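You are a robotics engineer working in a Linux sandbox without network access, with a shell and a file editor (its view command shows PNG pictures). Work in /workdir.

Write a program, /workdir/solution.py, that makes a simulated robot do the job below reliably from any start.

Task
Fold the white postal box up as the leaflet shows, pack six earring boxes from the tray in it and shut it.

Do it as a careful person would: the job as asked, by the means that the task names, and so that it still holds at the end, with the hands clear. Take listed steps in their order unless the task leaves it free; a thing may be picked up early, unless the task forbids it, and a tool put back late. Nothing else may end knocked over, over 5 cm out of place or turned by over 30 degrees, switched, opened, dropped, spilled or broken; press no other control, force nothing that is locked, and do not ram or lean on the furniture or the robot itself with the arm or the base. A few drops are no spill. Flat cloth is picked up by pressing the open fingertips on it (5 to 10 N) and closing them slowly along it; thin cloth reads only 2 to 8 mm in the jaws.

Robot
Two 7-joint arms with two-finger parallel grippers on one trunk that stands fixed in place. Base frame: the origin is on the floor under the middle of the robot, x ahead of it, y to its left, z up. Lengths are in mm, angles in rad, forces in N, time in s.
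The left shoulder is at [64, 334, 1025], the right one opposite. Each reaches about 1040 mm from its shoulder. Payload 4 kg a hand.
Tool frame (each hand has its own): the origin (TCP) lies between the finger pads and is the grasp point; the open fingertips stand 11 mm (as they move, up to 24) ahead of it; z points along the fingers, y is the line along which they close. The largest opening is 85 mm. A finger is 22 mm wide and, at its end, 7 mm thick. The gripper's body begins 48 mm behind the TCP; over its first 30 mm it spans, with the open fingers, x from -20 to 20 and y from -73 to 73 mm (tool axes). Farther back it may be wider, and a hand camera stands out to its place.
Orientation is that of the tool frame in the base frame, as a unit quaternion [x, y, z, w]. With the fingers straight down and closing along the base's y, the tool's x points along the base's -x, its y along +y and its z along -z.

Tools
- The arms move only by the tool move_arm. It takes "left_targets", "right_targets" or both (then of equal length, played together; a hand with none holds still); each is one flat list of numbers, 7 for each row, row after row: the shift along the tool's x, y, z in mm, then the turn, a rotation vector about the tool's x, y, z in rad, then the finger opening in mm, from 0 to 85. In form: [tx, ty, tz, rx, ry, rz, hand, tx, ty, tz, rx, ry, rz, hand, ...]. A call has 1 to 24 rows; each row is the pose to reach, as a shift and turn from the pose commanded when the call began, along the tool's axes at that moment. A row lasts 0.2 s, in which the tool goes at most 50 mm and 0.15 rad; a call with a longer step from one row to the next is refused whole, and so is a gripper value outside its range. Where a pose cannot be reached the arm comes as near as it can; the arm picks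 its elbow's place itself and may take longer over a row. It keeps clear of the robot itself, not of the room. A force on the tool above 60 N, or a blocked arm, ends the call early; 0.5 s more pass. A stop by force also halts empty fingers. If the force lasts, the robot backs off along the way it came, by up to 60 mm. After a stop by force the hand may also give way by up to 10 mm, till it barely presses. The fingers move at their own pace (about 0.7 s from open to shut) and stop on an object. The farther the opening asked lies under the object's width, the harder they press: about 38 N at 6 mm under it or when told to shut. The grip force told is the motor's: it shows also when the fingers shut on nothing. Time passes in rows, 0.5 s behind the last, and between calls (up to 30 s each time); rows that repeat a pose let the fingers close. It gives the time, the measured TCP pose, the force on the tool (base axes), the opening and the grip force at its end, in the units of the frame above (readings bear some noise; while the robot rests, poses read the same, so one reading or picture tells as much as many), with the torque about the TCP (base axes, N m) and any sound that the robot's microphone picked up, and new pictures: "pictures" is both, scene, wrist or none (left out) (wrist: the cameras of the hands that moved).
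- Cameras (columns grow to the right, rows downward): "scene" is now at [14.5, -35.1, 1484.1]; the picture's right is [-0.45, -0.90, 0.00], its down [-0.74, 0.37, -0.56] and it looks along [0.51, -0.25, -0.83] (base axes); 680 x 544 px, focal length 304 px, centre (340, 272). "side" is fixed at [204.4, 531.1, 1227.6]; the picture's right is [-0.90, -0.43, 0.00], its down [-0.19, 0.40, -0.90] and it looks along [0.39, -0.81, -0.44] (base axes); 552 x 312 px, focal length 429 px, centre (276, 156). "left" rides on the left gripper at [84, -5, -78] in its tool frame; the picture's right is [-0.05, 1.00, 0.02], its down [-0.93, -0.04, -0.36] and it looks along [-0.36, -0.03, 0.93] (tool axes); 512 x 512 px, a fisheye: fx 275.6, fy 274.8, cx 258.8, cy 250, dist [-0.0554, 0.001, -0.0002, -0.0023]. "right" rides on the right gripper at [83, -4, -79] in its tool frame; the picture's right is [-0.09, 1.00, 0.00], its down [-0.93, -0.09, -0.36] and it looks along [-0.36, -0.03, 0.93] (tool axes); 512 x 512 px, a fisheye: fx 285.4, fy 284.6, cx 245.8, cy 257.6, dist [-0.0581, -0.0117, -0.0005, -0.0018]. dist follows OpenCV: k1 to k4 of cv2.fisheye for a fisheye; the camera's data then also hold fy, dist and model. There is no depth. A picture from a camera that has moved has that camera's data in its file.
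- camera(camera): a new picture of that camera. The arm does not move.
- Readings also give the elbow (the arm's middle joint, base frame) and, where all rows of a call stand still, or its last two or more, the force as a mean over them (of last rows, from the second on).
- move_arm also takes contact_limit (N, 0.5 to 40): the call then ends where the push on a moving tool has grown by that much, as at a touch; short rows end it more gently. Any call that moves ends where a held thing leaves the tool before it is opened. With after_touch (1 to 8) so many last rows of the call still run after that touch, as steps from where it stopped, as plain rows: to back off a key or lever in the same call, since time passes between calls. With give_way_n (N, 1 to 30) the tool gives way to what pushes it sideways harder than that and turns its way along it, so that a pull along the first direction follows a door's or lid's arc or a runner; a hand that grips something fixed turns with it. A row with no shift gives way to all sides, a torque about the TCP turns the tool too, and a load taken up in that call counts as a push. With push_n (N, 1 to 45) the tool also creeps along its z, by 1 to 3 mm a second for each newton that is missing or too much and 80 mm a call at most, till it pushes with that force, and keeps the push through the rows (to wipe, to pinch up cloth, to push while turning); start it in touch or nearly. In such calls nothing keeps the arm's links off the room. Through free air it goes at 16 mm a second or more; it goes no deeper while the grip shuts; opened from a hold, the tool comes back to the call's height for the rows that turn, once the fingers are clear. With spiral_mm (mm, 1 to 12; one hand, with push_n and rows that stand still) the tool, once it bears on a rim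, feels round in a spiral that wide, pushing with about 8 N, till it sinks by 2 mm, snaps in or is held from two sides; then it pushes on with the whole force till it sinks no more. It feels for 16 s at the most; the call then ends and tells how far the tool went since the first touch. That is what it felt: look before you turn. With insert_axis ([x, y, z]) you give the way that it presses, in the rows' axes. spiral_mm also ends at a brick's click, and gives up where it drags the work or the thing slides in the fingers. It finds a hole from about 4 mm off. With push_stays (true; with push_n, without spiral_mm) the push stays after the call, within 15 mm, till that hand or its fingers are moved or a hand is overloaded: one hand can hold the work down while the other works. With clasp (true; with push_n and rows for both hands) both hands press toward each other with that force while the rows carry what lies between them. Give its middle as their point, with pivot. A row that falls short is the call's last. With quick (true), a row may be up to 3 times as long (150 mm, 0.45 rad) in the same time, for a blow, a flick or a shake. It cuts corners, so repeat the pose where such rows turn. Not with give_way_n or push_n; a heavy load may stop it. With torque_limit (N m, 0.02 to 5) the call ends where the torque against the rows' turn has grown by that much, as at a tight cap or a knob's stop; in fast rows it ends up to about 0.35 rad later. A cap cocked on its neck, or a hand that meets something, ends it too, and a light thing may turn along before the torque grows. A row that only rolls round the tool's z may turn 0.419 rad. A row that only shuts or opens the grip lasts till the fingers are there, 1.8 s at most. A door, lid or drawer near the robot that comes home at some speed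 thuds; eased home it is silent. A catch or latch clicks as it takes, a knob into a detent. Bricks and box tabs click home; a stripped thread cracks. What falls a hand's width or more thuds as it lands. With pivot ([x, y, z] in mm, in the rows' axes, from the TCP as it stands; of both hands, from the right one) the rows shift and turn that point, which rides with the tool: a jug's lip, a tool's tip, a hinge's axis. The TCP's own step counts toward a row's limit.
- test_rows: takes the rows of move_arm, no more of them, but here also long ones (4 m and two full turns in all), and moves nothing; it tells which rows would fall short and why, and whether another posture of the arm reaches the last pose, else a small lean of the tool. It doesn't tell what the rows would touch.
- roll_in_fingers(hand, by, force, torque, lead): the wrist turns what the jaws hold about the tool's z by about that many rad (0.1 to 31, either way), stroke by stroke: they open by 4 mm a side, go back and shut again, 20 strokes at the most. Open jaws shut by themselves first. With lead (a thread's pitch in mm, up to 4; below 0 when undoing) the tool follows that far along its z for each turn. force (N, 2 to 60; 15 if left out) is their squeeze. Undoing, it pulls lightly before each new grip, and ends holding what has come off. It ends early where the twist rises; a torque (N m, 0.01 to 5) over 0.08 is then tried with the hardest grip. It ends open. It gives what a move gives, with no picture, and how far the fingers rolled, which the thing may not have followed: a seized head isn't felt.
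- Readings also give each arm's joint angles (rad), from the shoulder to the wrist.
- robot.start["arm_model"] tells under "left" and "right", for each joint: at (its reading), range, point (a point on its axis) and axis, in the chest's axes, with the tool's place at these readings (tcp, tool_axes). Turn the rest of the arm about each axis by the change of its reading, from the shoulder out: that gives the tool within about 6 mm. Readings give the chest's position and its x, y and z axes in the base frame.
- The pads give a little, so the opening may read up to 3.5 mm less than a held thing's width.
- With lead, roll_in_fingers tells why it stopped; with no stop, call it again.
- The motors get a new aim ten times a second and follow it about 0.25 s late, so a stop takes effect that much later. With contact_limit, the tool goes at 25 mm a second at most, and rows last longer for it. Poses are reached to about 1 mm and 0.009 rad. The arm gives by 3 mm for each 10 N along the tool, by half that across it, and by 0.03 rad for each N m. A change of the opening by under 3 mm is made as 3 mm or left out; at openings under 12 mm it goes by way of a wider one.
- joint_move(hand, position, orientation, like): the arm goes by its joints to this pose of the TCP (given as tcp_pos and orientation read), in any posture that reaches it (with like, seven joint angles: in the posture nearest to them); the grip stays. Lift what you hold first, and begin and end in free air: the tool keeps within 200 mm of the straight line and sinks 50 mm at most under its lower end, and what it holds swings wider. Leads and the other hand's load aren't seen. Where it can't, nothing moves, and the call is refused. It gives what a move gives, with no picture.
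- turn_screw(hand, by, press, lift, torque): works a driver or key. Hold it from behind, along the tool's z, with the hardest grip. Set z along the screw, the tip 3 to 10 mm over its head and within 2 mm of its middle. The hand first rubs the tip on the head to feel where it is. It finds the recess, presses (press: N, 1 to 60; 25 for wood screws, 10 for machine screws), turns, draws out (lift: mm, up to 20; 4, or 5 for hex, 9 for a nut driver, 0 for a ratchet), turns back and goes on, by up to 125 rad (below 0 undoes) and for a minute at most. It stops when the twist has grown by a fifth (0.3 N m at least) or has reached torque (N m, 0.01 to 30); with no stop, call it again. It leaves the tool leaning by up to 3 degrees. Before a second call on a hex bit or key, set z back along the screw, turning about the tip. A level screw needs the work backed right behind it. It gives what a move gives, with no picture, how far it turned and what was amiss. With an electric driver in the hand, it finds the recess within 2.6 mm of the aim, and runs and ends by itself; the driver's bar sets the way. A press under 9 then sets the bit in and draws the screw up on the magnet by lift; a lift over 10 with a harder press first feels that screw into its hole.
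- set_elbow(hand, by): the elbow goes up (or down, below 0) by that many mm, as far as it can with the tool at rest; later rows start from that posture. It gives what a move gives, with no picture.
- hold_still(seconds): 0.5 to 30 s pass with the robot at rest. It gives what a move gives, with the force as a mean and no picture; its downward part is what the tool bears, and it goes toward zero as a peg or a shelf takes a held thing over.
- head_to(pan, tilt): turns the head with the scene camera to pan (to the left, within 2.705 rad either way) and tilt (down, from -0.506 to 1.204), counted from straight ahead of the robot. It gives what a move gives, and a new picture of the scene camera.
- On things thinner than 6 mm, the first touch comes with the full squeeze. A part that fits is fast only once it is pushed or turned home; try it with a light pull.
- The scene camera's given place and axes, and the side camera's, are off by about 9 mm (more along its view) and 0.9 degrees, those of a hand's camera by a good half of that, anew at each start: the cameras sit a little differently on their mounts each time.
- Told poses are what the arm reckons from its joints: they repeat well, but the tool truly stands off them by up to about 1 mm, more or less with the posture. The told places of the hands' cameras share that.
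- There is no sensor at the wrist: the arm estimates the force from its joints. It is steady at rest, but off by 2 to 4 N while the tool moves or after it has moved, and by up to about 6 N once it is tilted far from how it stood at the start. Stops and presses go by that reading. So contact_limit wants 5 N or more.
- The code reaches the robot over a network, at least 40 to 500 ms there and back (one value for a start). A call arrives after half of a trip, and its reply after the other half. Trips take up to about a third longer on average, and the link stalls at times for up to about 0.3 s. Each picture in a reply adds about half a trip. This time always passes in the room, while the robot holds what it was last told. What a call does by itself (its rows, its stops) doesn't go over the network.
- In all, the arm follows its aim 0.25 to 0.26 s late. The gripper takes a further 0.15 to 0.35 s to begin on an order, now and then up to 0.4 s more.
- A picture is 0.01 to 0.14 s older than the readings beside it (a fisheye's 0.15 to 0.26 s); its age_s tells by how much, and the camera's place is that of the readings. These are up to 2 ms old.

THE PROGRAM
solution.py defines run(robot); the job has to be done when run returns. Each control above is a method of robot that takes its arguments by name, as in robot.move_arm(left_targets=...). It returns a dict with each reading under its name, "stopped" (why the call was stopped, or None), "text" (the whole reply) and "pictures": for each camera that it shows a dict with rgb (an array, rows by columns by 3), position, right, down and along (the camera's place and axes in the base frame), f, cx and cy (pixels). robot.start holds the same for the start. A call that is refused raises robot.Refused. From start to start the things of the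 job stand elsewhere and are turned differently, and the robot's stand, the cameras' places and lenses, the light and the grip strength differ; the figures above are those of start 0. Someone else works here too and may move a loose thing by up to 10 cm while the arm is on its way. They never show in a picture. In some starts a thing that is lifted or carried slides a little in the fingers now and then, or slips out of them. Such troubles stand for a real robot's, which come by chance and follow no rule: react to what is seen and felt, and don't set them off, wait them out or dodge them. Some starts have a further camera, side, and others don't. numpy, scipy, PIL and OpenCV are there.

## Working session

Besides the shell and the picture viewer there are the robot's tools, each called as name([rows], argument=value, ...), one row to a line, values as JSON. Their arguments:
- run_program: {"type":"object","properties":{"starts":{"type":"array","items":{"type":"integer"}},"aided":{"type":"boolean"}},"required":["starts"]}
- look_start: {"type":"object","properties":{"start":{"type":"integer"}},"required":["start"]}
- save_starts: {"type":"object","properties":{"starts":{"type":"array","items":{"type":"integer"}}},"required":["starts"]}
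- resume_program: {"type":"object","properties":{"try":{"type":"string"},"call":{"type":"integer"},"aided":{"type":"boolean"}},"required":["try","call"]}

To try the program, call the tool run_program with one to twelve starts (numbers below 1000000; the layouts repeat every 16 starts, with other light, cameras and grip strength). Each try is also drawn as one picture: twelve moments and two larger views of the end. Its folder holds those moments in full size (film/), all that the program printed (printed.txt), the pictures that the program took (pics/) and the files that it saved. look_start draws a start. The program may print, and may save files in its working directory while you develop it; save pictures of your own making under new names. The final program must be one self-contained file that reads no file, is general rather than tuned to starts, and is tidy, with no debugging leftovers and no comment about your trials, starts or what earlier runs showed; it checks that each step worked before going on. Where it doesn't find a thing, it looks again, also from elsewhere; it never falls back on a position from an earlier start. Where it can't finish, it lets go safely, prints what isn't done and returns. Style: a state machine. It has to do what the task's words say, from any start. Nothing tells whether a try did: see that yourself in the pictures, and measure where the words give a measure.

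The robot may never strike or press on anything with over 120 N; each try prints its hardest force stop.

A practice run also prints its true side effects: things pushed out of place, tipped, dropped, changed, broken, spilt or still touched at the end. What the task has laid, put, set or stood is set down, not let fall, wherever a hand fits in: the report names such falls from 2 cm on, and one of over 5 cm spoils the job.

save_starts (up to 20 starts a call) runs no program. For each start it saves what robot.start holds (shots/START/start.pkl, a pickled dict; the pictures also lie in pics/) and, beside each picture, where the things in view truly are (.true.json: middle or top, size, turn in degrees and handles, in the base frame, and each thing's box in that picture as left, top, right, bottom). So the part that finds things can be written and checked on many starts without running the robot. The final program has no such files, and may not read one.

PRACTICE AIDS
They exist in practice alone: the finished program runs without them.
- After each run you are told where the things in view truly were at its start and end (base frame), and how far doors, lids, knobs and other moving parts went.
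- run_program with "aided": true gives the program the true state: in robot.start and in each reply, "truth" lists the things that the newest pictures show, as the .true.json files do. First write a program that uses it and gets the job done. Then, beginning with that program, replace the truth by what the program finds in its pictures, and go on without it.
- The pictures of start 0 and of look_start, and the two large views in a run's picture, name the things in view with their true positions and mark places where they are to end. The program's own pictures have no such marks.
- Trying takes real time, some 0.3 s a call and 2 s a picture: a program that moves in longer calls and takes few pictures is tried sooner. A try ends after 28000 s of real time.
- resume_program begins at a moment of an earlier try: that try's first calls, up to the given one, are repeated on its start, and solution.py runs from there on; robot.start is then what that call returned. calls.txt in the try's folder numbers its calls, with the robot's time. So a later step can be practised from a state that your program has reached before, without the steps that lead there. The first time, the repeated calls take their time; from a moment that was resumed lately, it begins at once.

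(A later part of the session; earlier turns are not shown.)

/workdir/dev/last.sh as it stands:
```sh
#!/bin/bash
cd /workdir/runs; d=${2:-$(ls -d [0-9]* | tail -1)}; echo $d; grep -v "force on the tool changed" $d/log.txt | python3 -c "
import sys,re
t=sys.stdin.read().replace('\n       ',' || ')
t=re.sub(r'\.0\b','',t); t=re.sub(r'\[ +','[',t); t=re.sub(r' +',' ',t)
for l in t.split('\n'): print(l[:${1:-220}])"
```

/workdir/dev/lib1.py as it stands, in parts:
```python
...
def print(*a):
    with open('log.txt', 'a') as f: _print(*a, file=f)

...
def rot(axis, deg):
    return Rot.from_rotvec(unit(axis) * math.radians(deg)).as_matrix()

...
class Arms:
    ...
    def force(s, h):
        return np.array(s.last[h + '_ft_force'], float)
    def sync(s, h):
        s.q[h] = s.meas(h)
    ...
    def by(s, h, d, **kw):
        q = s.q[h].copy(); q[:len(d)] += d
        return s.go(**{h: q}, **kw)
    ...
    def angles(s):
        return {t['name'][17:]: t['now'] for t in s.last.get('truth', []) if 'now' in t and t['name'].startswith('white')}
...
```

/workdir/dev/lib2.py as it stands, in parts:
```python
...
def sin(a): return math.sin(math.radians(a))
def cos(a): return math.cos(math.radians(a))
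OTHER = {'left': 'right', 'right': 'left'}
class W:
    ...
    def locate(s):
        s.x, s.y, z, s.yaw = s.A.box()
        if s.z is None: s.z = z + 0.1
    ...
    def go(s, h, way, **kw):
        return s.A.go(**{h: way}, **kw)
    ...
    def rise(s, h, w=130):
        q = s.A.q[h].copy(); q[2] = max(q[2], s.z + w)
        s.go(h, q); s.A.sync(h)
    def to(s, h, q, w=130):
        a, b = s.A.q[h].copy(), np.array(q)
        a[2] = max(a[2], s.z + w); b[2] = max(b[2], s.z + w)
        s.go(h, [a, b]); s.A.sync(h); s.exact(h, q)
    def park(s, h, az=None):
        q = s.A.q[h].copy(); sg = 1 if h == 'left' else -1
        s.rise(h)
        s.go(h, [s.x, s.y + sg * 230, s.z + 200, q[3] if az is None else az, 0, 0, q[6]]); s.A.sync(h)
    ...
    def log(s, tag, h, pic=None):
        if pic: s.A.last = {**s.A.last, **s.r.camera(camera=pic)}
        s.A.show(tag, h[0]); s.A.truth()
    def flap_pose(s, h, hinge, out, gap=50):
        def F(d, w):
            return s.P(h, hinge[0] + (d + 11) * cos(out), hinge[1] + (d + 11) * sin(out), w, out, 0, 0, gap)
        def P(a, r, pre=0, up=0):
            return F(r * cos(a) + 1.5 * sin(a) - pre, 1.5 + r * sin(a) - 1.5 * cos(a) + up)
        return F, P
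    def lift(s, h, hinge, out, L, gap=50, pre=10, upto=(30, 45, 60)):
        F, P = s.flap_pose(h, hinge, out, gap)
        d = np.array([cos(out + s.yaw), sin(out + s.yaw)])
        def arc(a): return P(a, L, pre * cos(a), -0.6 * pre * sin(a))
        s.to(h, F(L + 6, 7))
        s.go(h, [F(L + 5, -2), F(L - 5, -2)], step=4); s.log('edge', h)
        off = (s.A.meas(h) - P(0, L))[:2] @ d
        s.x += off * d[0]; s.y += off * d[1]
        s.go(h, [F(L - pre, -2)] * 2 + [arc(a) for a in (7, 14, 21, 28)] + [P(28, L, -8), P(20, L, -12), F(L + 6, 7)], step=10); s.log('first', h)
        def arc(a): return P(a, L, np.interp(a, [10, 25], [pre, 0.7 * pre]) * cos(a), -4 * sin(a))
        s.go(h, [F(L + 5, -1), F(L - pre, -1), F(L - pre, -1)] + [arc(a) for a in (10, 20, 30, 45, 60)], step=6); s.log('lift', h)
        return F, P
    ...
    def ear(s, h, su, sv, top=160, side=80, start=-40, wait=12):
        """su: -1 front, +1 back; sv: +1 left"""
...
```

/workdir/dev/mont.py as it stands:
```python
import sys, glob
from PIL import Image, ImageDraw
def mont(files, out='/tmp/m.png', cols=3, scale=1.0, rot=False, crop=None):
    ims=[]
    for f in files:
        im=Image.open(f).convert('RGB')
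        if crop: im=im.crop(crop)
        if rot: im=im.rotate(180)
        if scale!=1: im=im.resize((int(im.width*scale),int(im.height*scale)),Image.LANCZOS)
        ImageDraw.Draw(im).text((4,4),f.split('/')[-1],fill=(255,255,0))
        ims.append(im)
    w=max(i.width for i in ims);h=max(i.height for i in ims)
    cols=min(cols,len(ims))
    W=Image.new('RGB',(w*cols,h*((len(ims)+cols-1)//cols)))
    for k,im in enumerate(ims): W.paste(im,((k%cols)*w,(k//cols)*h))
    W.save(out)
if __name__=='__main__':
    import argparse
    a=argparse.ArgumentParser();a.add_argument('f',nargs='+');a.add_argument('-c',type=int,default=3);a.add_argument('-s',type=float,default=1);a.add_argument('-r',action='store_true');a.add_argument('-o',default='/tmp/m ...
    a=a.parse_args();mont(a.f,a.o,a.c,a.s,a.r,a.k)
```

resume_program(try="028_start1", call=159, aided=true)

```text
start 1: the program ran to its end; ended at 358 s after 19 calls; force stops 0; side effects: none; picture: runs/029_start1/film.png
truly, at the start (base frame, mm): white postal box middle [412.0, -138.0, 739.0], turned -90.0 degrees; earring box middle [409.0, -324.0, 749.0], turned -1.0 degrees; white postal box inside top [414.0, -138.0, 740.0], turned -90.0 degrees; earring box middle [477.0, -338.0, 749.0], turned 33.0 degrees; earring box middle [410.0, -404.0, 749.0], turned 84.0 degrees; earring box middle [473.0, -401.0, 749.0], turned -71.0 degrees; earring box middle [570.0, -402.0, 749.0], turned -66.0 degrees; earring box middle [556.0, -318.0, 749.0], turned 87.0 degrees; white postal box left side middle [412.0, -28.0, 739.0], turned to 0.0 degrees (shut 90.0, open 0.0); white postal box left front ear middle [323.0, -29.0, 739.0], turned to 0.0 degrees (shut 90.0, open 0.0); white postal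 box left back ear middle [499.0, -28.0, 739.0], turned to 0.0 degrees (shut 90.0, open 0.0); white postal box front wall middle [325.0, -139.0, 739.0], turned to -0.0 degrees (shut 90.0, open 0.0); white postal box wall top middle [303.0, -139.0, 739.0], turned to -0.0 degrees (shut 90.0, open 0.0); white postal box inner wall middle [281.0, -139.0, 739.0], turned to 0.0 degrees (shut 90.0, open 0.0); white postal box back wall middle [500.0, -138.0, 739.0], turned to -0.0 degrees (shut 90.0, open 0.0); white postal box left lid wing middle [585.0, -37.0, 739.0], turned to 0.0 degrees (shut 90.0, open 0.0)
truly, at the end (base frame, mm): white postal box middle [421.0, -102.0, 739.0], turned -1.0 degrees; earring box middle [409.0, -324.0, 749.0], turned -1.0 degrees; white postal box inside top [421.0, -100.0, 740.0], turned -1.0 degrees; earring box middle [477.0, -338.0, 749.0], turned 33.0 degrees; earring box middle [410.0, -404.0, 749.0], turned 84.0 degrees; earring box middle [473.0, -401.0, 749.0], turned -71.0 degrees; earring box middle [570.0, -402.0, 749.0], turned -66.0 degrees; earring box middle [556.0, -318.0, 749.0], turned 87.0 degrees; white postal box right side middle [512.0, -103.0, 757.0], turned to 91.9 degrees (shut 90.0, open 0.0); white postal box right back ear middle [524.0, -19.0, 757.0], turned to -32.5 degrees (shut 90.0, open 0.0); white postal box right front ear middle [489.0, -168.0, 756.0], turned to 89.5 degrees (shut 90.0, open 0.0); white postal box wall top middle [421.0, -168.0, 776.0], turned to 92.0 degrees (shut 90.0, open 0.0); white postal box inner wall middle [421.0, -164.0, 757.0], turned to 86.9 degrees (shut 90.0, open 0.0); white postal box front wall middle [420.0, -171.0, 757.0], turned to 89.2 degrees (shut 90.0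, open 0.0); white postal box back wall middle [422.0, -14.0, 739.0], turned to -0.1 degrees (shut 90.0, open 0.0); white postal box right lid wing middle [523.0, 70.0, 739.0], turned to 0.1 degrees (shut 90.0, open 0.0)
truly, parts that move: white postal box left side turns from 90 (shut) to 0 (open) degrees: 0 at the start, 0 to 91.7 on the way, 91.7 at the end; white postal box left front ear turns from 90 (shut) to 0 (open) degrees: 0 at the start, 0 to 100.6 on the way, 89.5 at the end; white postal box left back ear turns from 90 (shut) to 0 (open) degrees: 0 at the start, -30.2 to 0 on the way, -30.2 at the end; white postal box front wall turns from 90 (shut) to 0 (open) degrees: -0 at the start, -0 to 91.3 on the way, 89.2 at the end; white postal box wall top turns from 90 (shut) to 0 (open) degrees: -0 at the start, -0 to 99.1 on the way, 92 at the end; white postal box inner wall turns from 90 (shut) to 0 (open) degrees: 0 at the start, 0 to 108.3 on the way, 86.9 at the end; white postal box back wall turns from 90 (shut) to 0 (open) degrees: -0 at the start, -0.1 to -0 on the way, -0.1 at the end; white postal box left lid wing turns from 90 (shut) to 0 (open) degrees: 0 at the start, 0 to 0 on the way, 0 at the end
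```

```bash
cd /workdir; dev/last.sh 200 | sed 's/ lbe=[-0-9.]*//; s/ rbe=[-0-9.]*//'; python dev/mont.py -c 2 -s 1.6 $(ls runs/029_start1/pics/*left.png | tail -1) $(ls runs/029_start1/pics/*scene.png | tail -1)
```

```text
029_start1
 note: ['heard: click, click']
[5] press t=343.7 | r [419.8 -166.6 777.6] e=[-0.1 -0.6 0.5] f=[0.8 0. 3.3] g=0 || [421, -102, 739] 89 0 fw=89.3 iw=97.5 lfe=89.5 ls=91.7 rfe=89.5 rs=91.9 wt=81.3 
[6] press t=344.9 | r [419.7 -166.5 777.4] e=[-0.1 -0.5 3.3] f=[-0.7 -0.9 9.2] g=0 || [421, -102, 739] 89 0 fw=89.3 iw=97.5 lfe=89.5 ls=91.7 rfe=89.5 rs=91.9 wt=81.3 
[7] press t=346.2 | r [419.6 -165.7 777.1] e=[-0.2 0.3 6. ] f=[-1.7 -0.7 13.7] g=0 || [421, -102, 739] 89 0 fw=89.9 iw=96 lfe=89.5 ls=91.7 rfe=89.5 rs=91.9 wt=82.9 
[8] press t=347.5 | r [419.8 -165.1 776.6] e=[-0. 0.9 8.5] f=[-4. -0.1 20.3] g=0 || [421, -102, 739] 89 0 fw=90.7 iw=90.4 lfe=90 ls=91.7 rfe=90 rs=91.9 wt=88.5 
[9] press t=348.8 | r [419.8 -165. 776.2] e=[-0. 1. 11.1] f=[-5.1 -0.7 25.6] g=0 || [421, -102, 739] 89 0 fw=90.7 iw=87 lfe=90 ls=91.7 rfe=90 rs=91.9 wt=91.9 
[10] up t=350.3 | r [419.9 -166.6 816.8] e=[0. 0. 0.] f=[0.2 -0.3 -0.3] g=0 || [421, -102, 739] 89 0 fw=89.2 iw=86.9 lfe=89.5 ls=91.7 rfe=89.5 rs=91.9 wt=92 
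```

View /tmp/m.png

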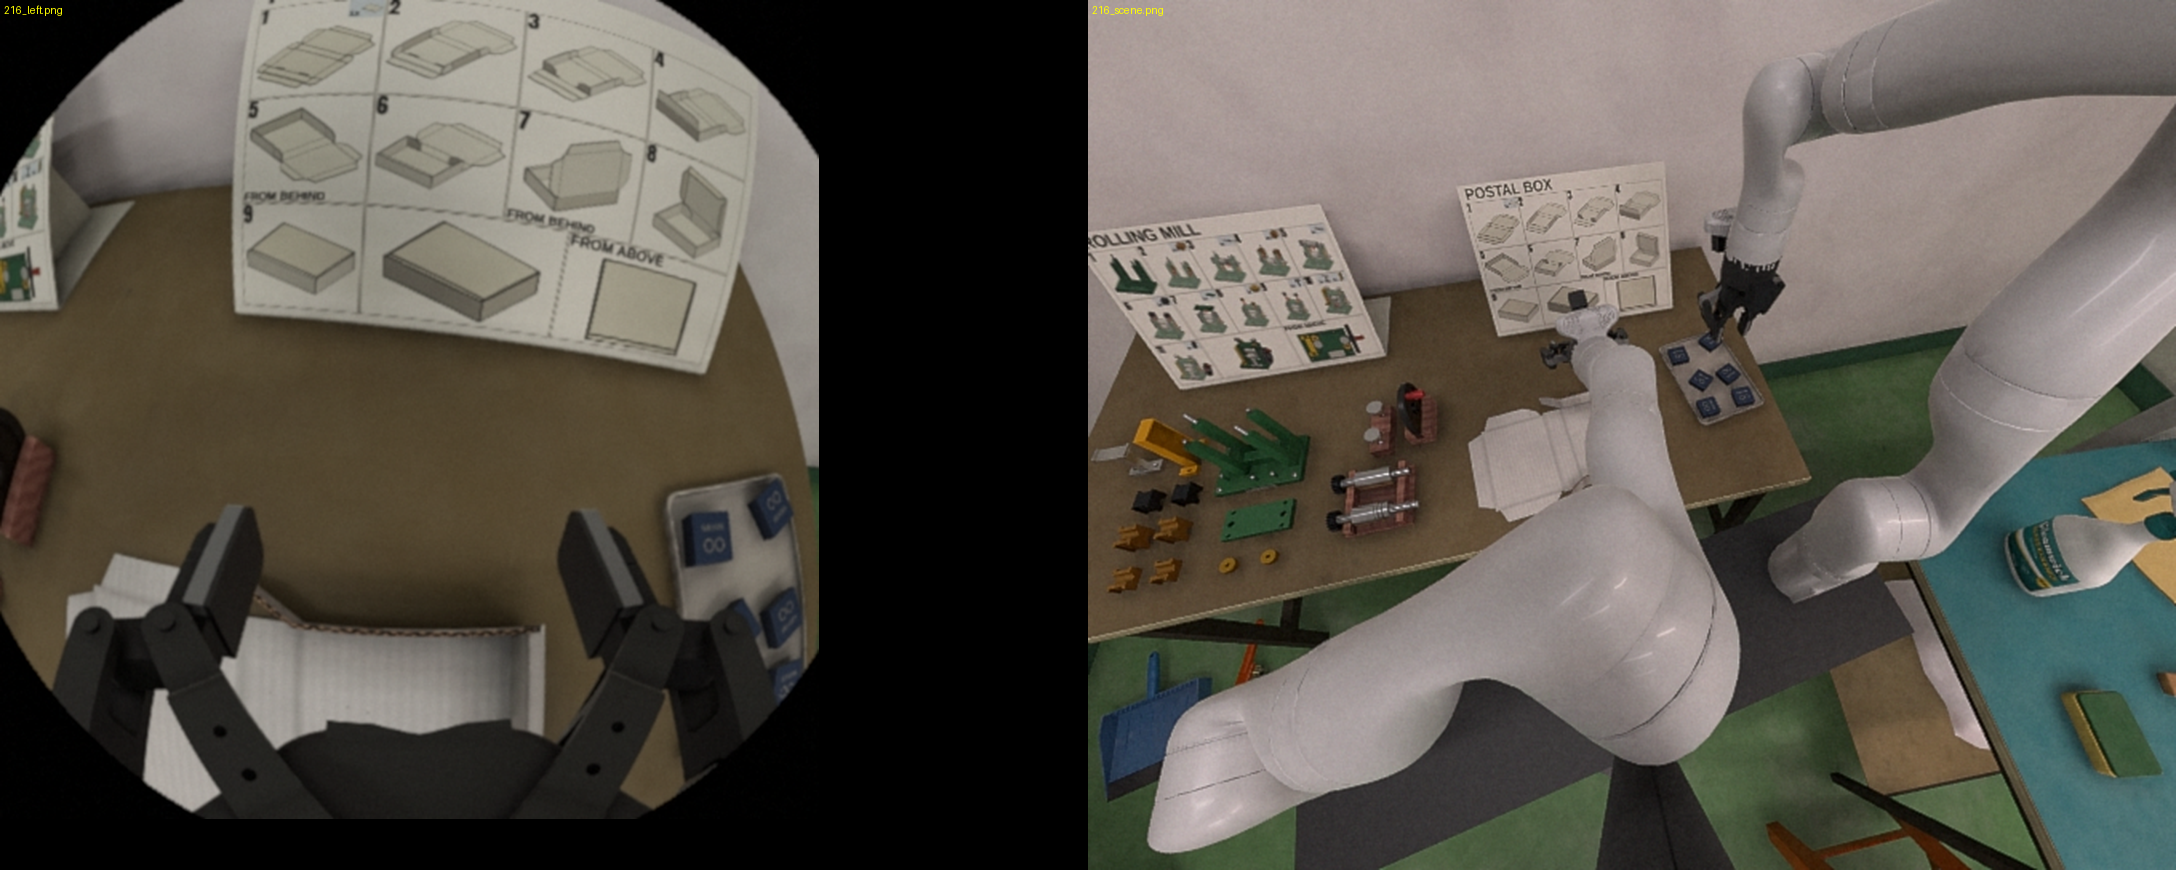

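```bash
cd /workdir/dev; python - <<'E'
s=open('lib2.py').read()
a=s.index("        s.go(h, [F(L - pre, -2)] * 2 + [arc(a)")
b=s.index("        return F, P\n    def side")
s=s[:a]+"""        a = math.degrees(math.asin(12 / L))
        s.go(h, [F(L - pre, -2)] * 2 + [arc(a / 2), arc(a), arc(a), arc(a / 2), F(L + 4, 5)], step=4); s.log('first', h)
        def arc(a): return P(a, L, np.interp(a, [10, 25], [pre, 0.7 * pre]) * cos(a), -4 * sin(a))
        s.go(h, [F(L + 4, -1), F(L - pre, -1), F(L - pre, -1)] + [arc(a) for a in (10, 20, 30, 45, 60)], step=4 + L / 30); s.log('lift', h)
"""+s[b:]
s+='''    def grab(s, h):
        s.to(h, s.P(h, -66, 0, 12, -90, gap=30), w=80)
        s.go(h, [s.P(h, -66, 0, 12, -90)] * 6, step=100); s.log('grab', h)
    def ungrab(s, h):
        s.go(h, [s.P(h, -66, 0, 12, -90, gap=30)] * 5, step=100); s.rise(h, 100)
    def back(s, h):
        F, P = s.lift(h, (69, 0), 0, 195, gap=40, pre=4)
        s.go(h, [P(75, 193, 2, -10), P(90, 175, 0), P(103, 175, 2)], step=12); s.log('top', h, 'side')
        s.A.last = s.r.hold_still(seconds=2)
        s.go(h, [P(90, 175), P(75, 193, 0, -15), P(60, 193, -5, -12), P(45, 195, -20, -5)], step=20); s.log('rest', h, 'side')
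        s.rise(h, 220)
    def lid_way(s, h, v, az, lu, lv, r=85):
        return [s.P(h, 69 + r * cos(a) - 8 * sin(a), v, 3 + 6 + r * sin(a), az, lu, lv) for a in (65, 55, 45, 35, 25, 15, 7, 2)]
    def flap(s, h, hinge, out, v, az, lu, lv, top=170, pre=11):
        o = OTHER[h]
        way = s.lid_way(o, v, az, lu, lv)
        s.to(o, way[0], w=120); s.go(o, way, step=10); s.log('tipped', o, 'side')
        f0 = s.A.force(o)
        s.A.by(o, [0, 0, -20], contact_limit=6)
        s.go(o, [s.A.q[o]] * 5, push_n=40, push_stays=True)
        q = s.A.q[o].copy(); q[:2] += (s.A.force(o) - f0)[:2] / 1.8
        s.go(o, [q] * 5, push_n=40, push_stays=True); s.log('hold', o, 'scene')
        T = [t for t in s.A.last['truth'] if t['name'] == 'white postal box'][0]
        d = np.array([cos(s.yaw), sin(s.yaw)])
        s.x, s.y = np.array(T['centre'][:2]) - 69 * (1 - cos(T['tilt'])) * d; print('lid frame', s.x, s.y, T)
        F, P = s.lift(h, hinge, out, 29, gap=40, pre=pre)
        s.go(h, [P(75, 29, 2, -6), P(90, 22, 2)] + [P(a, 22, 2 * sin(a), 2 * cos(a)) for a in np.linspace(105, top, 6)], step=5); s.log('top', h, 'side')
        s.A.last = s.r.hold_still(seconds=12); s.log('held', h)
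        s.go(h, [P(140, 22), P(120, 22), P(100, 22), P(90, 22, -20)], step=10); s.log('rest', h)
        s.rise(h, 200); s.go(h, s.P(h, 300, 0, 200, out, gap=40)); s.A.sync(h)
        s.go(o, s.lid_way(o, v, az, lu, lv)[::-1], step=10); s.A.sync(o); s.log('back', o, 'scene')
        s.go(o, s.P(o, 20, 0, 120, az, -15)); s.locate()
'''
open('lib2.py','w').write(s)
E
cat > e7.py <<'E'
def run(robot):
    w = W(robot); A = w.A
    w.locate()
    w.park('left', 0)
    w.grab('right')
    w.ear('left', 1, -1, side=90)
    w.ear('left', 1, 1, side=90)
    w.back('left')
    w.ungrab('right'); w.log('', 'right', 'scene'); w.locate()
    w.go('left', w.P('left', 300, 0, 220, 0, gap=40))
    w.flap('left', (180, -88), -90, 30, 90, -12, 10)
    w.flap('left', (180, 88), 90, -30, -90, -12, -10)
    w.flap('left', (235, 0), 0, 0, -90, -25, 0, pre=13)
E
cat lib1.py lib2.py e7.py > ../solution.py; tail -1 ../runs/029_start1/calls.txt
```

```text
178 358.1 s move_arm
```

resume_program(try="029_start1", call=178, aided=true)

```text
start 1: the program ran to its end; ended at 640 s after 108 calls; force stops 0; side effects: none; picture: runs/030_start1/film.png
truly, at the start (base frame, mm): white postal box middle [412.0, -138.0, 739.0], turned -90.0 degrees; earring box middle [409.0, -324.0, 749.0], turned -1.0 degrees; white postal box inside top [414.0, -138.0, 740.0], turned -90.0 degrees; earring box middle [477.0, -338.0, 749.0], turned 33.0 degrees; earring box middle [410.0, -404.0, 749.0], turned 84.0 degrees; earring box middle [473.0, -401.0, 749.0], turned -71.0 degrees; earring box middle [570.0, -402.0, 749.0], turned -66.0 degrees; earring box middle [556.0, -318.0, 749.0], turned 87.0 degrees; white postal box left side middle [412.0, -28.0, 739.0], turned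 to 0.0 degrees (shut 90.0, open 0.0); white postal box left front ear middle [323.0, -29.0, 739.0], turned to 0.0 degrees (shut 90.0, open 0.0); white postal box left back ear middle [499.0, -28.0, 739.0], turned to 0.0 degrees (shut 90.0, open 0.0); white postal box front wall middle [325.0, -139.0, 739.0], turned to -0.0 degrees (shut 90.0, open 0.0); white postal box wall top middle [303.0, -139.0, 739.0], turned to -0.0 degrees (shut 90.0, open 0.0); white postal box inner wall middle [281.0, -139.0, 739.0], turned to 0.0 degrees (shut 90.0, open 0.0); white postal box back wall middle [500.0, -138.0, 739.0], turned to -0.0 degrees (shut 90.0, open 0.0); white postal box left lid wing middle [585.0, -37.0, 739.0], turned to 0.0 degrees (shut 90.0, open 0.0)
truly, at the end (base frame, mm): white postal box middle [421.0, -102.0, 739.0], turned -2.0 degrees; earring box middle [409.0, -324.0, 749.0], turned -1.0 degrees; white postal box inside top [421.0, -100.0, 740.0], turned -2.0 degrees; earring box middle [477.0, -338.0, 749.0], turned 33.0 degrees; earring box middle [410.0, -404.0, 749.0], turned 84.0 degrees; earring box middle [473.0, -401.0, 749.0], turned -71.0 degrees; earring box middle [570.0, -402.0, 749.0], turned -66.0 degrees; earring box middle [556.0, -318.0, 749.0], turned 87.0 degrees; white postal box wall top middle [420.0, -168.0, 776.0], turned to 90.6 degrees (shut 90.0, open 0.0); white postal box inner wall middle [420.0, -164.0, 758.0], turned to 88.3 degrees (shut 90.0, open 0.0); white postal box front wall middle [419.0, -171.0, 757.0], turned to 89.2 degrees (shut 90.0, open 0.0); white postal box left back ear middle [353.0, -37.0, 756.0], turned to 96.7 degrees (shut 90.0, open 0.0); white postal box right back ear middle [493.0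, -39.0, 756.0], turned to 93.5 degrees (shut 90.0, open 0.0); white postal box right side middle [512.0, -104.0, 757.0], turned to 91.8 degrees (shut 90.0, open 0.0); white postal box left side middle [330.0, -99.0, 757.0], turned to 91.7 degrees (shut 90.0, open 0.0); white postal box back wall middle [424.0, -14.0, 739.0], turned to 1.2 degrees (shut 90.0, open 0.0)
truly, parts that move: white postal box left side turns from 90 (shut) to 0 (open) degrees: 0 at the start, 0 to 91.7 on the way, 91.7 at the end; white postal box left front ear turns from 90 (shut) to 0 (open) degrees: 0 at the start, 0 to 90 on the way, 89.5 at the end; white postal box left back ear turns from 90 (shut) to 0 (open) degrees: 0 at the start, -30.2 to 162.3 on the way, 96.7 at the end; white postal box front wall turns from 90 (shut) to 0 (open) degrees: -0 at the start, -0 to 90.7 on the way, 89.2 at the end; white postal box wall top turns from 90 (shut) to 0 (open) degrees: -0 at the start, -0 to 92.2 on the way, 90.6 at the end; white postal box inner wall turns from 90 (shut) to 0 (open) degrees: 0 at the start, 0 to 100.1 on the way, 88.3 at the end; white postal box back wall turns from 90 (shut) to 0 (open) degrees: -0 at the start, -0.1 to 1.5 on the way, 1.2 at the end; white postal box left lid wing turns from 90 (shut) to 0 (open) degrees: 0 at the start, 0 to 172 on the way, 103.3 at the end
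```

```bash
cd /workdir; dev/last.sh 230 | sed -E 's/ (lfe|rfe|fw|iw|wt)=[-0-9.]*//g'
```

```text
030_start1
[6] grab t=369.3 | r [419.1 -167.9 748.5] e=[-0.7 0.1 -0.6] f=[0.8 0. -0.2] g=9.5 || [422, -102, 739] 89 0 lbe=-30.2 ls=91.7 rbe=-32.5 rs=91.9 
[10] ear top t=380.3 | l [492.1 -55.7 750.9] e=[0.1 -0.7 -0.2] f=[-0.8 -1. 0.3] g=0 || [422, -102, 739] 89 0 ls=91.7 rbe=156.8 rs=91.9 
[11] ear rest t=394.8 | l [499. -11.1 750.8] e=[-0.2 -0.7 -0.3] f=[-1.2 -2.2 -0.5] g=0 || [422, -102, 739] 89 0 ls=91.7 rbe=93.6 rs=91.9 
[15] ear top t=407.8 | l [351.6 -53.1 750.8] e=[-0. -0.5 -0.3] f=[2.2 -0.9 -0.1] g=0 || [422, -102, 739] 89 0 lbe=162.3 ls=91.7 rs=91.9 
[16] ear rest t=422.3 | l [345.9 -7.8 751.3] e=[-0.1 -0.1 0.2] f=[0.2 -0.6 -1. ] g=0 || [422, -102, 739] 89 0 lbe=96.9 ls=91.7 rs=91.9 
[22] edge t=437.3 | l [426.8 171.4 737.3] e=[1.1 3.4 2.2] f=[-0.4 5.4 5.4] g=40.9 || [422, -102, 739] 89 0 ls=91.7 rs=91.9 
[23] first t=440.5 | l [426.2 175.4 742.3] e=[0.4 -0. 0.2] f=[1.3 -1.8 -0.4] g=40.9 || [422, -101, 739] 89 0 ls=91.7 rs=91.9 
[25] lift t=447 | l [424.3 74.1 904.1] e=[0.2 0.3 0.8] f=[-0.1 0.4 -2.4] g=40.9 || [422, -102, 739] 89 0 bw=1.4 lbe=96.8 ls=91.7 rbe=93.5 rs=91.9 
[26] top t=450.3 | l [420.7 -63.3 910.2] e=[-0.9 0.2 0.7] f=[0.4 0. 0.4] g=40.9 || [422, -102, 739] 89 0 bw=1.4 lbe=96.8 ls=91.7 rbe=93.5 rs=91.9 
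[27] rest t=456.7 | l [425.1 135.5 871.1] e=[-0. 0.1 0.6] f=[-0.1 -0.4 -0.7] g=40.9 || [422, -102, 739] 89 0 lbe=96.8 ls=91.7 lf=1.2 rbe=93.5 rs=91.9 
[30] t=461.3 | r [418.8 -168.7 837. ] e=[0. 0. 0.] f=[1.2 -0.7 0.4] g=30.4 || [421, -103, 739] 89 0 bw=1.4 lbe=96.8 ls=91.7 rbe=93.5 rs=91.9 
[35] tipped t=473.7 | r [392.7 50.8 749.1] e=[-1. -0.4 0.1] f=[2.2 -0.2 1.3] g=0 || [421, -103, 739] 89 0 bw=1.4 lbe=96.8 ls=91.7 l=3.7 lf=1.2 rbe=93.5 
[38] hold t=479 | r [393.7 51.5 741.1] e=[0. 0. 0.] f=[-1.8 -4. 40.5] g=0 || [422, -102, 747] 89 5 bw=1.5 lbe=96.7 ls=91.7 l=3.4 lf=1.2 rbe=93.5 
lid frame 421.99541759438915 -102.26252584162162 {'name': 'white postal box', 'centre': [422, -102, 747], 'size': [183, 138, 3], 'yaw': -1, 'tilt': 5, 'foot_top_z': [739, 754]}
[42] edge t=487.2 | l [553.1 75.3 737.7] e=[5. -0.3 2.6] f=[7.8 -0.2 2.2] g=40.9 || [422, -102, 747] 89 5 bw=1.5 lbe=96.7 ls=91.7 l=3.4 lf=1.1 rbe=93.5 
[43] first t=490.7 | l [556.7 74.5 742.8] e=[-0.4 -0.9 0.7] f=[-0.9 0.6 -0.3] g=40.9 || [422, -102, 747] 89 5 bw=1.5 lbe=96.7 ls=91.7 l=3.4 lf=1.1 rbe=93.5 rlw=7.1 
[44] lift t=494.5 | l [539.7 75.6 759.9] e=[3.7 -0.2 0.4] f=[6. 0.1 -2.3] g=40.9 || [422, -102, 747] 89 5 bw=1.5 lbe=96.7 ls=91.7 l=3.4 lf=1.1 rbe=93.5 rlw=60.6 
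[45] top t=497.4 | l [502.8 75.8 745.1] e=[0.5 -0.6 3.1] f=[0.7 0.6 3.7] g=40.9 || [422, -102, 747] 89 5 bw=1.5 lbe=96.7 ls=91.7 l=3.4 lf=1.1 rbe=93.5 rlw=168.3 
[45] held t=510.5 | l [502.4 75.5 743.8] e=[0.1 -0.9 1.8] f=[0.7 -0.1 3. ] g=40.9 || [422, -102, 747] 89 5 bw=1.5 lbe=96.7 ls=91.7 l=3.4 lf=1.1 rbe=93.5 rlw=170.3 
[46] rest t=512.7 | l [545.6 75. 761.3] e=[0. -0.6 0.7] f=[-1.3 -0.8 -0.1] g=40.9 || [422, -102, 747] 89 5 bw=1.5 lbe=96.7 ls=91.7 l=3.4 lf=1.1 rbe=93.5 rlw=102.2 
[49] back t=520.8 | r [392.7 -7.1 804.3] e=[0. 0. 0.] f=[0.7 0.9 0.8] g=0 || [422, -103, 739] 89 0 bw=1.3 lbe=96.7 ls=91.7 l=3.2 rbe=93.5 rlw=102.2 
[53] tipped t=532.6 | r [453.7 49.8 748.4] e=[-1. -0.3 -0.7] f=[1.8 0.6 -0.6] g=0 || [422, -103, 739] 89 0 bw=1.3 lbe=96.7 l=3.2 lf=1.1 rbe=93.5 rlw=102.2 rs=91.8 
[56] hold t=537.9 | r [454.2 49.9 740.2] e=[0. 0. 0.] f=[0.4 -4.6 40.2] g=0 || [422, -102, 746] 89 4 bw=1.4 lbe=96.7 l=3.1 lf=1.1 rbe=93.5 rlw=102.2 rs=91.8 
lid frame 421.9970665902401 -102.16805493259298 {'name': 'white postal box', 'centre': [422, -102, 746], 'size': [183, 138, 3], 'yaw': -1, 'tilt': 4, 'foot_top_z': [739, 753]}
[60] edge t=548.8 | l [298.8 78.7 737.2] e=[-3.4 -1.3 2.1] f=[-6.5 -0.6 8.5] g=40.9 || [422, -102, 746] 89 4 bw=1.4 lbe=96.7 l=3.1 lf=1.1 rbe=93.5 rlw=102.2 rs=91.8 
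[61] first t=552.3 | l [295.2 79.3 742.3] e=[0.4 -0.8 0.2] f=[0.1 -1.3 -0.6] g=40.9 || [421, -102, 746] 88 4 bw=1.4 lbe=96.7 llw=1.2 l=3.1 lf=1.1 rbe=93.5 rlw=102.2 rs=91.8 
[62] lift t=556.1 | l [308.9 79.4 759.3] e=[-6.9 -0.3 -0.2] f=[-11.2 0. 4.4] g=40.9 || [421, -102, 746] 88 4 bw=1.4 lbe=96.7 llw=49.9 l=3.1 lf=1.1 rbe=93.5 rlw=102.2 rs=91.8 
[63] top t=559 | l [349.4 78.2 743.1] e=[-0.2 -0.9 1.1] f=[-2.1 -0.3 3.7] g=40.9 || [421, -102, 746] 88 4 bw=1.4 lbe=96.7 llw=172 l=3.1 lf=1.1 rbe=93.5 rlw=102.2 rs=91.8 
[63] held t=572 | l [349.4 78.3 743.1] e=[-0.2 -0.9 1.1] f=[-2. 0.1 3.6] g=40.9 || [421, -102, 746] 88 4 bw=1.4 lbe=96.7 llw=172 l=3.1 lf=1.1 rbe=93.5 rlw=102.2 rs=91.8 
[64] rest t=574.2 | l [306.9 79.6 761. ] e=[0.7 -0.3 0.4] f=[0.9 -1. -0.8] g=40.9 || [421, -102, 746] 88 4 bw=1.4 lbe=96.7 llw=103.3 l=3.1 lf=1.1 rbe=93.5 rlw=102.2 rs=91.8 
[67] back t=580.9 | r [449.5 -7. 798.9] e=[0. 0. 0.] f=[1.4 0.4 0. ] g=0 || [421, -102, 739] 88 0 bw=1.2 lbe=96.7 llw=103.3 ls=91.7 l=3.1 rbe=93.5 rlw=102.2 rs=91.8 
[71] tipped t=588.5 | r [425. 51.5 748.5] e=[-1.4 -0.1 -0.5] f=[2.4 -0.1 0.3] g=0 || [421, -102, 739] 88 0 bw=1.2 lbe=96.7 llw=103.3 ls=91.7 l=3.1 lf=1.1 rbe=93.5 rlw=102.2 
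[74] hold t=593.8 | r [426.8 54.6 739.6] e=[0. 0. 0.] f=[-1.2 -7.4 41.1] g=0 || [421, -102, 746] 88 4 bw=1.3 lbe=96.7 llw=103.3 l=3.1 lf=1.1 rbe=93.5 rlw=102.2 rs=91.8 
lid frame 420.99413407402517 -102.16797814195337 {'name': 'white postal box', 'centre': [421, -102, 746], 'size': [183, 138, 3], 'yaw': -2, 'tilt': 4, 'foot_top_z': [739, 753]}
[79] edge t=606.9 | l [431.3 171.9 737.3] e=[0.9 4.3 2.2] f=[0.9 6.5 7.1] g=40.9 || [421, -101, 746] 88 4 bw=1.3 lbe=96.7 llw=103.3 l=3.1 lf=1.1 rbe=93.5 rlw=102.2 
[80] first t=610.9 | l [430.8 176.3 741.9] e=[0.1 0.4 -0.2] f=[-0.6 -0.6 -0.2] g=40.9 || [421, -101, 746] 88 4 bw=1.3 lbe=96.7 llw=103.3 l=3.1 lf=1.3 rbe=93.5 rlw=102.2 
[81] lift t=614.6 | l [430.5 160.3 760.8] e=[0.6 6.1 1.3] f=[0.6 10.4 2.9] g=40.9 || [421, -101, 746] 88 4 bw=1.3 lbe=96.7 llw=103.3 l=3.1 lf=54.5 rbe=93.5 rlw=102.2 
[82] top t=617.3 | l [429.6 121.3 743.9] e=[0.8 0.1 1.9] f=[1.1 -0.2 5.6] g=40.9 || [421, -101, 746] 88 4 bw=1.3 lbe=96.7 llw=103.3 l=3.1 lf=169.7 rbe=93.5 rlw=102.2 rs=91.8 
[82] held t=630.4 | l [429.6 121.3 743.6] e=[0.8 0.1 1.6] f=[1.4 -0.4 4.9] g=40.9 || [421, -101, 746] 88 4 bw=1.3 lbe=96.7 llw=103.3 l=3.1 lf=170.7 rbe=93.5 rlw=102.2 rs=91.8 
[83] rest t=632.5 | l [429.6 164.1 761. ] e=[-0.7 -0.4 0.4] f=[0.7 -0.8 -1. ] g=40.9 || [421, -101, 746] 88 4 bw=1.3 lbe=96.7 llw=103.3 l=3.1 lf=102.5 rbe=93.5 rlw=102.2 
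[86] back t=638.7 | r [420. -5.7 802.4] e=[0. 0. 0.] f=[0.2 0. -0.1] g=0 || [421, -102, 739] 88 0 bw=1.2 lbe=96.7 llw=103.3 ls=91.7 l=3 rbe=93.5 rlw=102.2 rs=91.8 
```

```bash
cd /workdir/dev; grep -A1 " 422.3" ../runs/030_start1/calls.txt; cat >> lib2.py <<'E'
    def corner(s, h, p, lean, az=0, gap=40, v=0):
        """the finger's front lower corner at p = (u, w)"""
        return s.P(h, p[0] + 11 * cos(lean), v, p[1] - 11 * sin(lean), az, lean, 0, gap)
    def back(s, h):
        o = OTHER[h]
        def tilt(p, t): return np.array([-70.5, 0]) + rot(Z, t)[:2, :2] @ (np.array(p, float) + [70.5, 0]) + [0, t / 8]
        def H(t):
            u, w = tilt((-66, 12), t)
            return s.P(o, u, 0, w, -90, -t)
        def T(t, a, lean, off=0, under=16):
            p = tilt((69 + 195 * cos(a) + 1.5 * sin(a), 1.5 + 195 * sin(a) - 1.5 * cos(a)), t)
            return s.corner(h, p - under * np.array([sin(lean), cos(lean)]) + off * np.array([cos(lean), -sin(lean)]), lean)
        s.to(h, T(24, 0, 30, 45), w=130)
        s.go(o, [H(t) for t in (6, 12, 18, 24)], turn=0.05); s.log('tilted', o, 'side')
        s.go(h, T(24, 0, 30, 4), step=10)
        K = np.linspace(0.125, 1, 8)
        s.A.go(**{o: [H(24 * (1 - k)) for k in K], h: [T(24 * (1 - k), 46 * k, 30 - 8 * k) for k in K]}, turn=0.04); s.log('level', h, 'side')
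        s.go(h, [T(0, a, 20) for a in (55, 65, 75, 85, 95, 103)], step=12); s.log('top', h, 'side')
        s.A.last = s.r.hold_still(seconds=2)
        s.go(h, [T(0, a, 20) for a in (90, 75, 60, 45, 38)] + [T(0, 38, 20, 20)], step=20); s.log('rest', h, 'side')
        s.rise(h, 220)
    def close(s, h):
        o = OTHER[h]
        def S(gap, back=0): return s.P(o, -40 - back * sin(48), 91.5, 16 + back * cos(48), 0, -48, 0, gap)
        s.to(o, S(25, 60), w=130); s.go(o, S(25), step=15); s.go(o, [S(0)] * 5, step=100); s.log('side grab', o)
        s.A.by(o, [0, 0, -3])
        def L(b, e, r, lean=20, off=0):
            p = np.array([69 + 37 * cos(b), 1.5 + 37 * sin(b)]) + r * np.array([-cos(e), sin(e)]) + (1.5 + off) * np.array([sin(e), cos(e)])
            return s.corner(h, p, lean, gap=50)
        s.to(h, L(45, 135, 112, off=20), w=200); s.log('pre', h, 'side')
        for q in (L(65, 110, 112), L(90, 80, 110), L(90, 60, 100), L(90, 48, 95), L(88, 38, 90)):
            s.go(h, q, step=8); s.log('close', h, 'side')
        s.go(o, [S(20)] * 4 + [S(20, 70)], step=20)
        def B(u, w): return s.P(o, u - 11 * cos(40), 0, w - 11 * sin(40), 0, -40, 0, 50)
        s.A.sync(o); s.go(o, [B(-90, 60), B(-78, 20), B(-71, 20)], step=20); s.log('backstop', o, 'side')
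        for q in (L(82, 25, 90), L(78, 16, 90), L(78, 11, 90), L(78, 7, 90), L(92, 6, 90), L(93, 3, 90), L(93, 0, 90), L(93, 0, 90, off=-4), L(93, 0, 90, off=-8)):
            s.go(h, q, step=5); s.log('close', h, 'side')
        s.go(h, L(93, 0, 90, off=40), step=5); s.log('off', h, 'side')
        s.A.last = s.r.hold_still(seconds=10); s.log('off', h, 'side')
E
cat > e7.py <<'E'
def run(robot):
    w = W(robot); A = w.A
    A.q['right'][6] = 0; A.sync('right')
    w.locate()
    w.back('left')
    w.ungrab('right'); w.log('', 'right', 'scene'); w.locate()
    assert A.angles()['back wall'] > 30
    w.go('left', w.P('left', 300, 0, 220, 0, gap=40))
    w.flap('left', (180, -88), -90, 30, 90, -12, 10)
    w.flap('left', (180, 88), 90, -30, -90, -12, -10)
    w.flap('left', (235, 0), 0, 0, -90, -25, 0, pre=13)
    w.close('left')
E
cat lib1.py lib2.py e7.py > ../solution.py
```

```text
196 422.3 s move_arm
197 423.4 s move_arm
```

resume_program(try="030_start1", call=197, aided=true)

```text
start 1: the program crashed; ended at 460 s after 17 calls; force stops 0; side effects: none; picture: runs/031_start1/film.png
truly, at the start (base frame, mm): white postal box middle [412.0, -138.0, 739.0], turned -90.0 degrees; earring box middle [409.0, -324.0, 749.0], turned -1.0 degrees; white postal box inside top [414.0, -138.0, 740.0], turned -90.0 degrees; earring box middle [477.0, -338.0, 749.0], turned 33.0 degrees; earring box middle [410.0, -404.0, 749.0], turned 84.0 degrees; earring box middle [473.0, -401.0, 749.0], turned -71.0 degrees; earring box middle [570.0, -402.0, 749.0], turned -66.0 degrees; earring box middle [556.0, -318.0, 749.0], turned 87.0 degrees; white postal box left side middle [412.0, -28.0, 739.0], turned to 0.0 degrees (shut 90.0, open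 0.0); white postal box left front ear middle [323.0, -29.0, 739.0], turned to 0.0 degrees (shut 90.0, open 0.0); white postal box left back ear middle [499.0, -28.0, 739.0], turned to 0.0 degrees (shut 90.0, open 0.0); white postal box front wall middle [325.0, -139.0, 739.0], turned to -0.0 degrees (shut 90.0, open 0.0); white postal box wall top middle [303.0, -139.0, 739.0], turned to -0.0 degrees (shut 90.0, open 0.0); white postal box inner wall middle [281.0, -139.0, 739.0], turned to 0.0 degrees (shut 90.0, open 0.0); white postal box back wall middle [500.0, -138.0, 739.0], turned to -0.0 degrees (shut 90.0, open 0.0); white postal box left lid wing middle [585.0, -37.0, 739.0], turned to 0.0 degrees (shut 90.0, open 0.0)
truly, at the end (base frame, mm): white postal box middle [423.0, -102.0, 739.0], turned -1.0 degrees; earring box middle [409.0, -324.0, 749.0], turned -1.0 degrees; white postal box inside top [423.0, -100.0, 740.0], turned -1.0 degrees; earring box middle [477.0, -338.0, 749.0], turned 33.0 degrees; earring box middle [410.0, -404.0, 749.0], turned 84.0 degrees; earring box middle [473.0, -401.0, 749.0], turned -71.0 degrees; earring box middle [570.0, -402.0, 749.0], turned -66.0 degrees; earring box middle [556.0, -318.0, 749.0], turned 87.0 degrees; white postal box wall top middle [422.0, -168.0, 776.0], turned to 90.6 degrees (shut 90.0, open 0.0); white postal box inner wall middle [422.0, -164.0, 758.0], turned to 88.3 degrees (shut 90.0, open 0.0); white postal box front wall middle [422.0, -171.0, 757.0], turned to 89.2 degrees (shut 90.0, open 0.0); white postal box lid flap middle [427.0, 87.0, 872.0], turned to 1.5 degrees (shut 90.0, open 0.0); white postal box left side middle [332.0, -100.0, 757.0], turned to 91.7 degrees (shut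 90.0, open 0.0); white postal box right side middle [514.0, -104.0, 757.0], turned to 91.9 degrees (shut 90.0, open 0.0); white postal box left back ear middle [355.0, -38.0, 756.0], turned to 96.8 degrees (shut 90.0, open 0.0); white postal box right back ear middle [494.0, -39.0, 756.0], turned to 93.6 degrees (shut 90.0, open 0.0)
truly, parts that move: white postal box left side turns from 90 (shut) to 0 (open) degrees: 0 at the start, 0 to 91.7 on the way, 91.7 at the end; white postal box left front ear turns from 90 (shut) to 0 (open) degrees: 0 at the start, 0 to 0 on the way, 0 at the end; white postal box left back ear turns from 90 (shut) to 0 (open) degrees: 0 at the start, -30.2 to 162.3 on the way, 96.8 at the end; white postal box front wall turns from 90 (shut) to 0 (open) degrees: -0 at the start, -0 to 90.6 on the way, 89.2 at the end; white postal box wall top turns from 90 (shut) to 0 (open) degrees: -0 at the start, -0 to 92.2 on the way, 90.6 at the end; white postal box inner wall turns from 90 (shut) to 0 (open) degrees: 0 at the start, 0 to 88.6 on the way, 88.3 at the end; white postal box back wall turns from 90 (shut) to 0 (open) degrees: -0 at the start, -0.1 to 0.1 on the way, 0.1 at the end; white postal box left lid wing turns from 90 (shut) to 0 (open) degrees: 0 at the start, 0 to 0 on the way, 0 at the end
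Traceback (most recent call last):
  File "solution.py", line 385, in run
    assert A.angles()['back wall'] > 30
           ~~~~~~~~~~^^^^^^^^^^^^^
KeyError: 'back wall'
```

```bash
cd /workdir; dev/last.sh 230 | sed -E 's/ (lfe|rfe|fw|iw|wt|lbe|rbe)=[-0-9.]*//g' | grep -v "held t\|lid frame"
```

```text
031_start1
[4] tilted t=437.3 | r [420.8 -173.1 752.8] e=[0. 0.1 -0.1] f=[1.6 -0.9 -0.6] g=9.5 || [423, -109, 770] 89 24 ls=91.7 rs=91.9 
[6] level t=443.4 | l [425.6 107.8 858.8] e=[-0. 0.1 -0.1] f=[1.8 -0.5 -0.3] g=40.9 || [423, -102, 741] 89 2 ls=91.7 l=14.1 lf=1.7 rs=91.9 
[7] top t=448.1 | l [422.3 -70.4 910.9] e=[-0.3 0.1 0.8] f=[0.3 1.2 -1. ] g=40.9 || [423, -102, 741] 89 1 ls=91.7 l=16.8 lf=1.7 rs=91.9 
[8] rest t=454.8 | l [426.2 145. 831.5] e=[-0.1 -0.2 -0.3] f=[1.1 -0.1 -1.6] g=40.9 || [423, -102, 739] 89 0 ls=91.7 l=4.6 lf=1.5 rs=91.9 
[11] t=459.8 | r [420.5 -168.4 837.3] e=[0. 0. 0.] f=[2. -0.9 0.5] g=30.4 || [423, -102, 739] 89 0 ls=91.7 lf=1.5 rs=91.9 
```

```bash
cd /workdir/dev; cat > e7.py <<'E'
def run(robot):
    w = W(robot); A = w.A
    w.locate()
    w.go('left', w.P('left', 300, 0, 220, 0, gap=40))
    w.flap('left', (180, -88), -90, 30, 90, -12, 10)
    w.flap('left', (180, 88), 90, -30, -90, -12, -10)
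    w.flap('left', (235, 0), 0, 0, -90, -25, 0, pre=13)
    w.close('left')
E
cat lib1.py lib2.py e7.py > ../solution.py; tail -1 ../runs/031_start1/calls.txt
```

```text
214 460.0 s camera
```

resume_program(try="031_start1", call=214, aided=true)

```text
start 1: the program ran to its end; ended at 701 s after 117 calls; force stops 0; side effects: post box is still touched; picture: runs/032_start1/film.png
truly, at the start (base frame, mm): white postal box middle [412.0, -138.0, 739.0], turned -90.0 degrees; earring box middle [409.0, -324.0, 749.0], turned -1.0 degrees; white postal box inside top [414.0, -138.0, 740.0], turned -90.0 degrees; earring box middle [477.0, -338.0, 749.0], turned 33.0 degrees; earring box middle [410.0, -404.0, 749.0], turned 84.0 degrees; earring box middle [473.0, -401.0, 749.0], turned -71.0 degrees; earring box middle [570.0, -402.0, 749.0], turned -66.0 degrees; earring box middle [556.0, -318.0, 749.0], turned 87.0 degrees; white postal box left side middle [412.0, -28.0, 739.0], turned to 0.0 degrees (shut 90.0, open 0.0); white postal box left front ear middle [323.0, -29.0, 739.0], turned to 0.0 degrees (shut 90.0, open 0.0); white postal box left back ear middle [499.0, -28.0, 739.0], turned to 0.0 degrees (shut 90.0, open 0.0); white postal box front wall middle [325.0, -139.0, 739.0], turned to -0.0 degrees (shut 90.0, open 0.0); white postal box wall top middle [303.0, -139.0, 739.0], turned to -0.0 degrees (shut 90.0, open 0.0); white postal box inner wall middle [281.0, -139.0, 739.0], turned to 0.0 degrees (shut 90.0, open 0.0); white postal box back wall middle [500.0, -138.0, 739.0], turned to -0.0 degrees (shut 90.0, open 0.0); white postal box left lid wing middle [585.0, -37.0, 739.0], turned to 0.0 degrees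 (shut 90.0, open 0.0)
truly, at the end (base frame, mm): white postal box middle [423.0, -99.0, 755.0], turned -1.0 degrees; earring box middle [409.0, -324.0, 749.0], turned -1.0 degrees; white postal box inside top [423.0, -97.0, 756.0], turned -1.0 degrees; earring box middle [477.0, -338.0, 749.0], turned 33.0 degrees; earring box middle [410.0, -404.0, 749.0], turned 84.0 degrees; earring box middle [473.0, -401.0, 749.0], turned -71.0 degrees; earring box middle [570.0, -402.0, 749.0], turned -66.0 degrees; earring box middle [556.0, -318.0, 749.0], turned 87.0 degrees; white postal box front wall middle [422.0, -162.0, 789.0], turned to 89.2 degrees (shut 90.0, open 0.0); white postal box inner wall middle [422.0, -155.0, 788.0], turned to 88.3 degrees (shut 90.0, open 0.0); white postal box wall top middle [422.0, -155.0, 806.0], turned to 90.6 degrees (shut 90.0, open 0.0); white postal box right side middle [514.0, -97.0, 773.0], turned to 91.8 degrees (shut 90.0, open 0.0); white postal box left side middle [332.0, -93.0, 773.0], turned to 91.6 degrees (shut 90.0, open 0.0); white postal box back wall middle [425.0, -15.0, 747.0], turned to 39.4 degrees (shut 90.0, open 0.0); white postal box left back ear middle [355.0, -32.0, 757.0], turned to 96.3 degrees (shut 90.0, open 0.0); white postal box right back ear middle [494.0, -34.0, 757.0], turned to 93.0 degrees (shut 90.0, open 0.0)
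truly, parts that move: white postal box left side turns from 90 (shut) to 0 (open) degrees: 0 at the start, 0 to 91.7 on the way, 91.6 at the end; white postal box left front ear turns from 90 (shut) to 0 (open) degrees: 0 at the start, 0 to 0 on the way, 0 at the end; white postal box left back ear turns from 90 (shut) to 0 (open) degrees: 0 at the start, 0 to 96.8 on the way, 96.3 at the end; white postal box front wall turns from 90 (shut) to 0 (open) degrees: -0 at the start, -0 to 90.6 on the way, 89.2 at the end; white postal box wall top turns from 90 (shut) to 0 (open) degrees: -0 at the start, -0 to 92.2 on the way, 90.6 at the end; white postal box inner wall turns from 90 (shut) to 0 (open) degrees: 0 at the start, 0 to 88.6 on the way, 88.3 at the end; white postal box back wall turns from 90 (shut) to 0 (open) degrees: -0 at the start, -0 to 44.4 on the way, 39.4 at the end; white postal box left lid wing turns from 90 (shut) to 0 (open) degrees: 0 at the start, 0 to 171.7 on the way, 103.1 at the end
```

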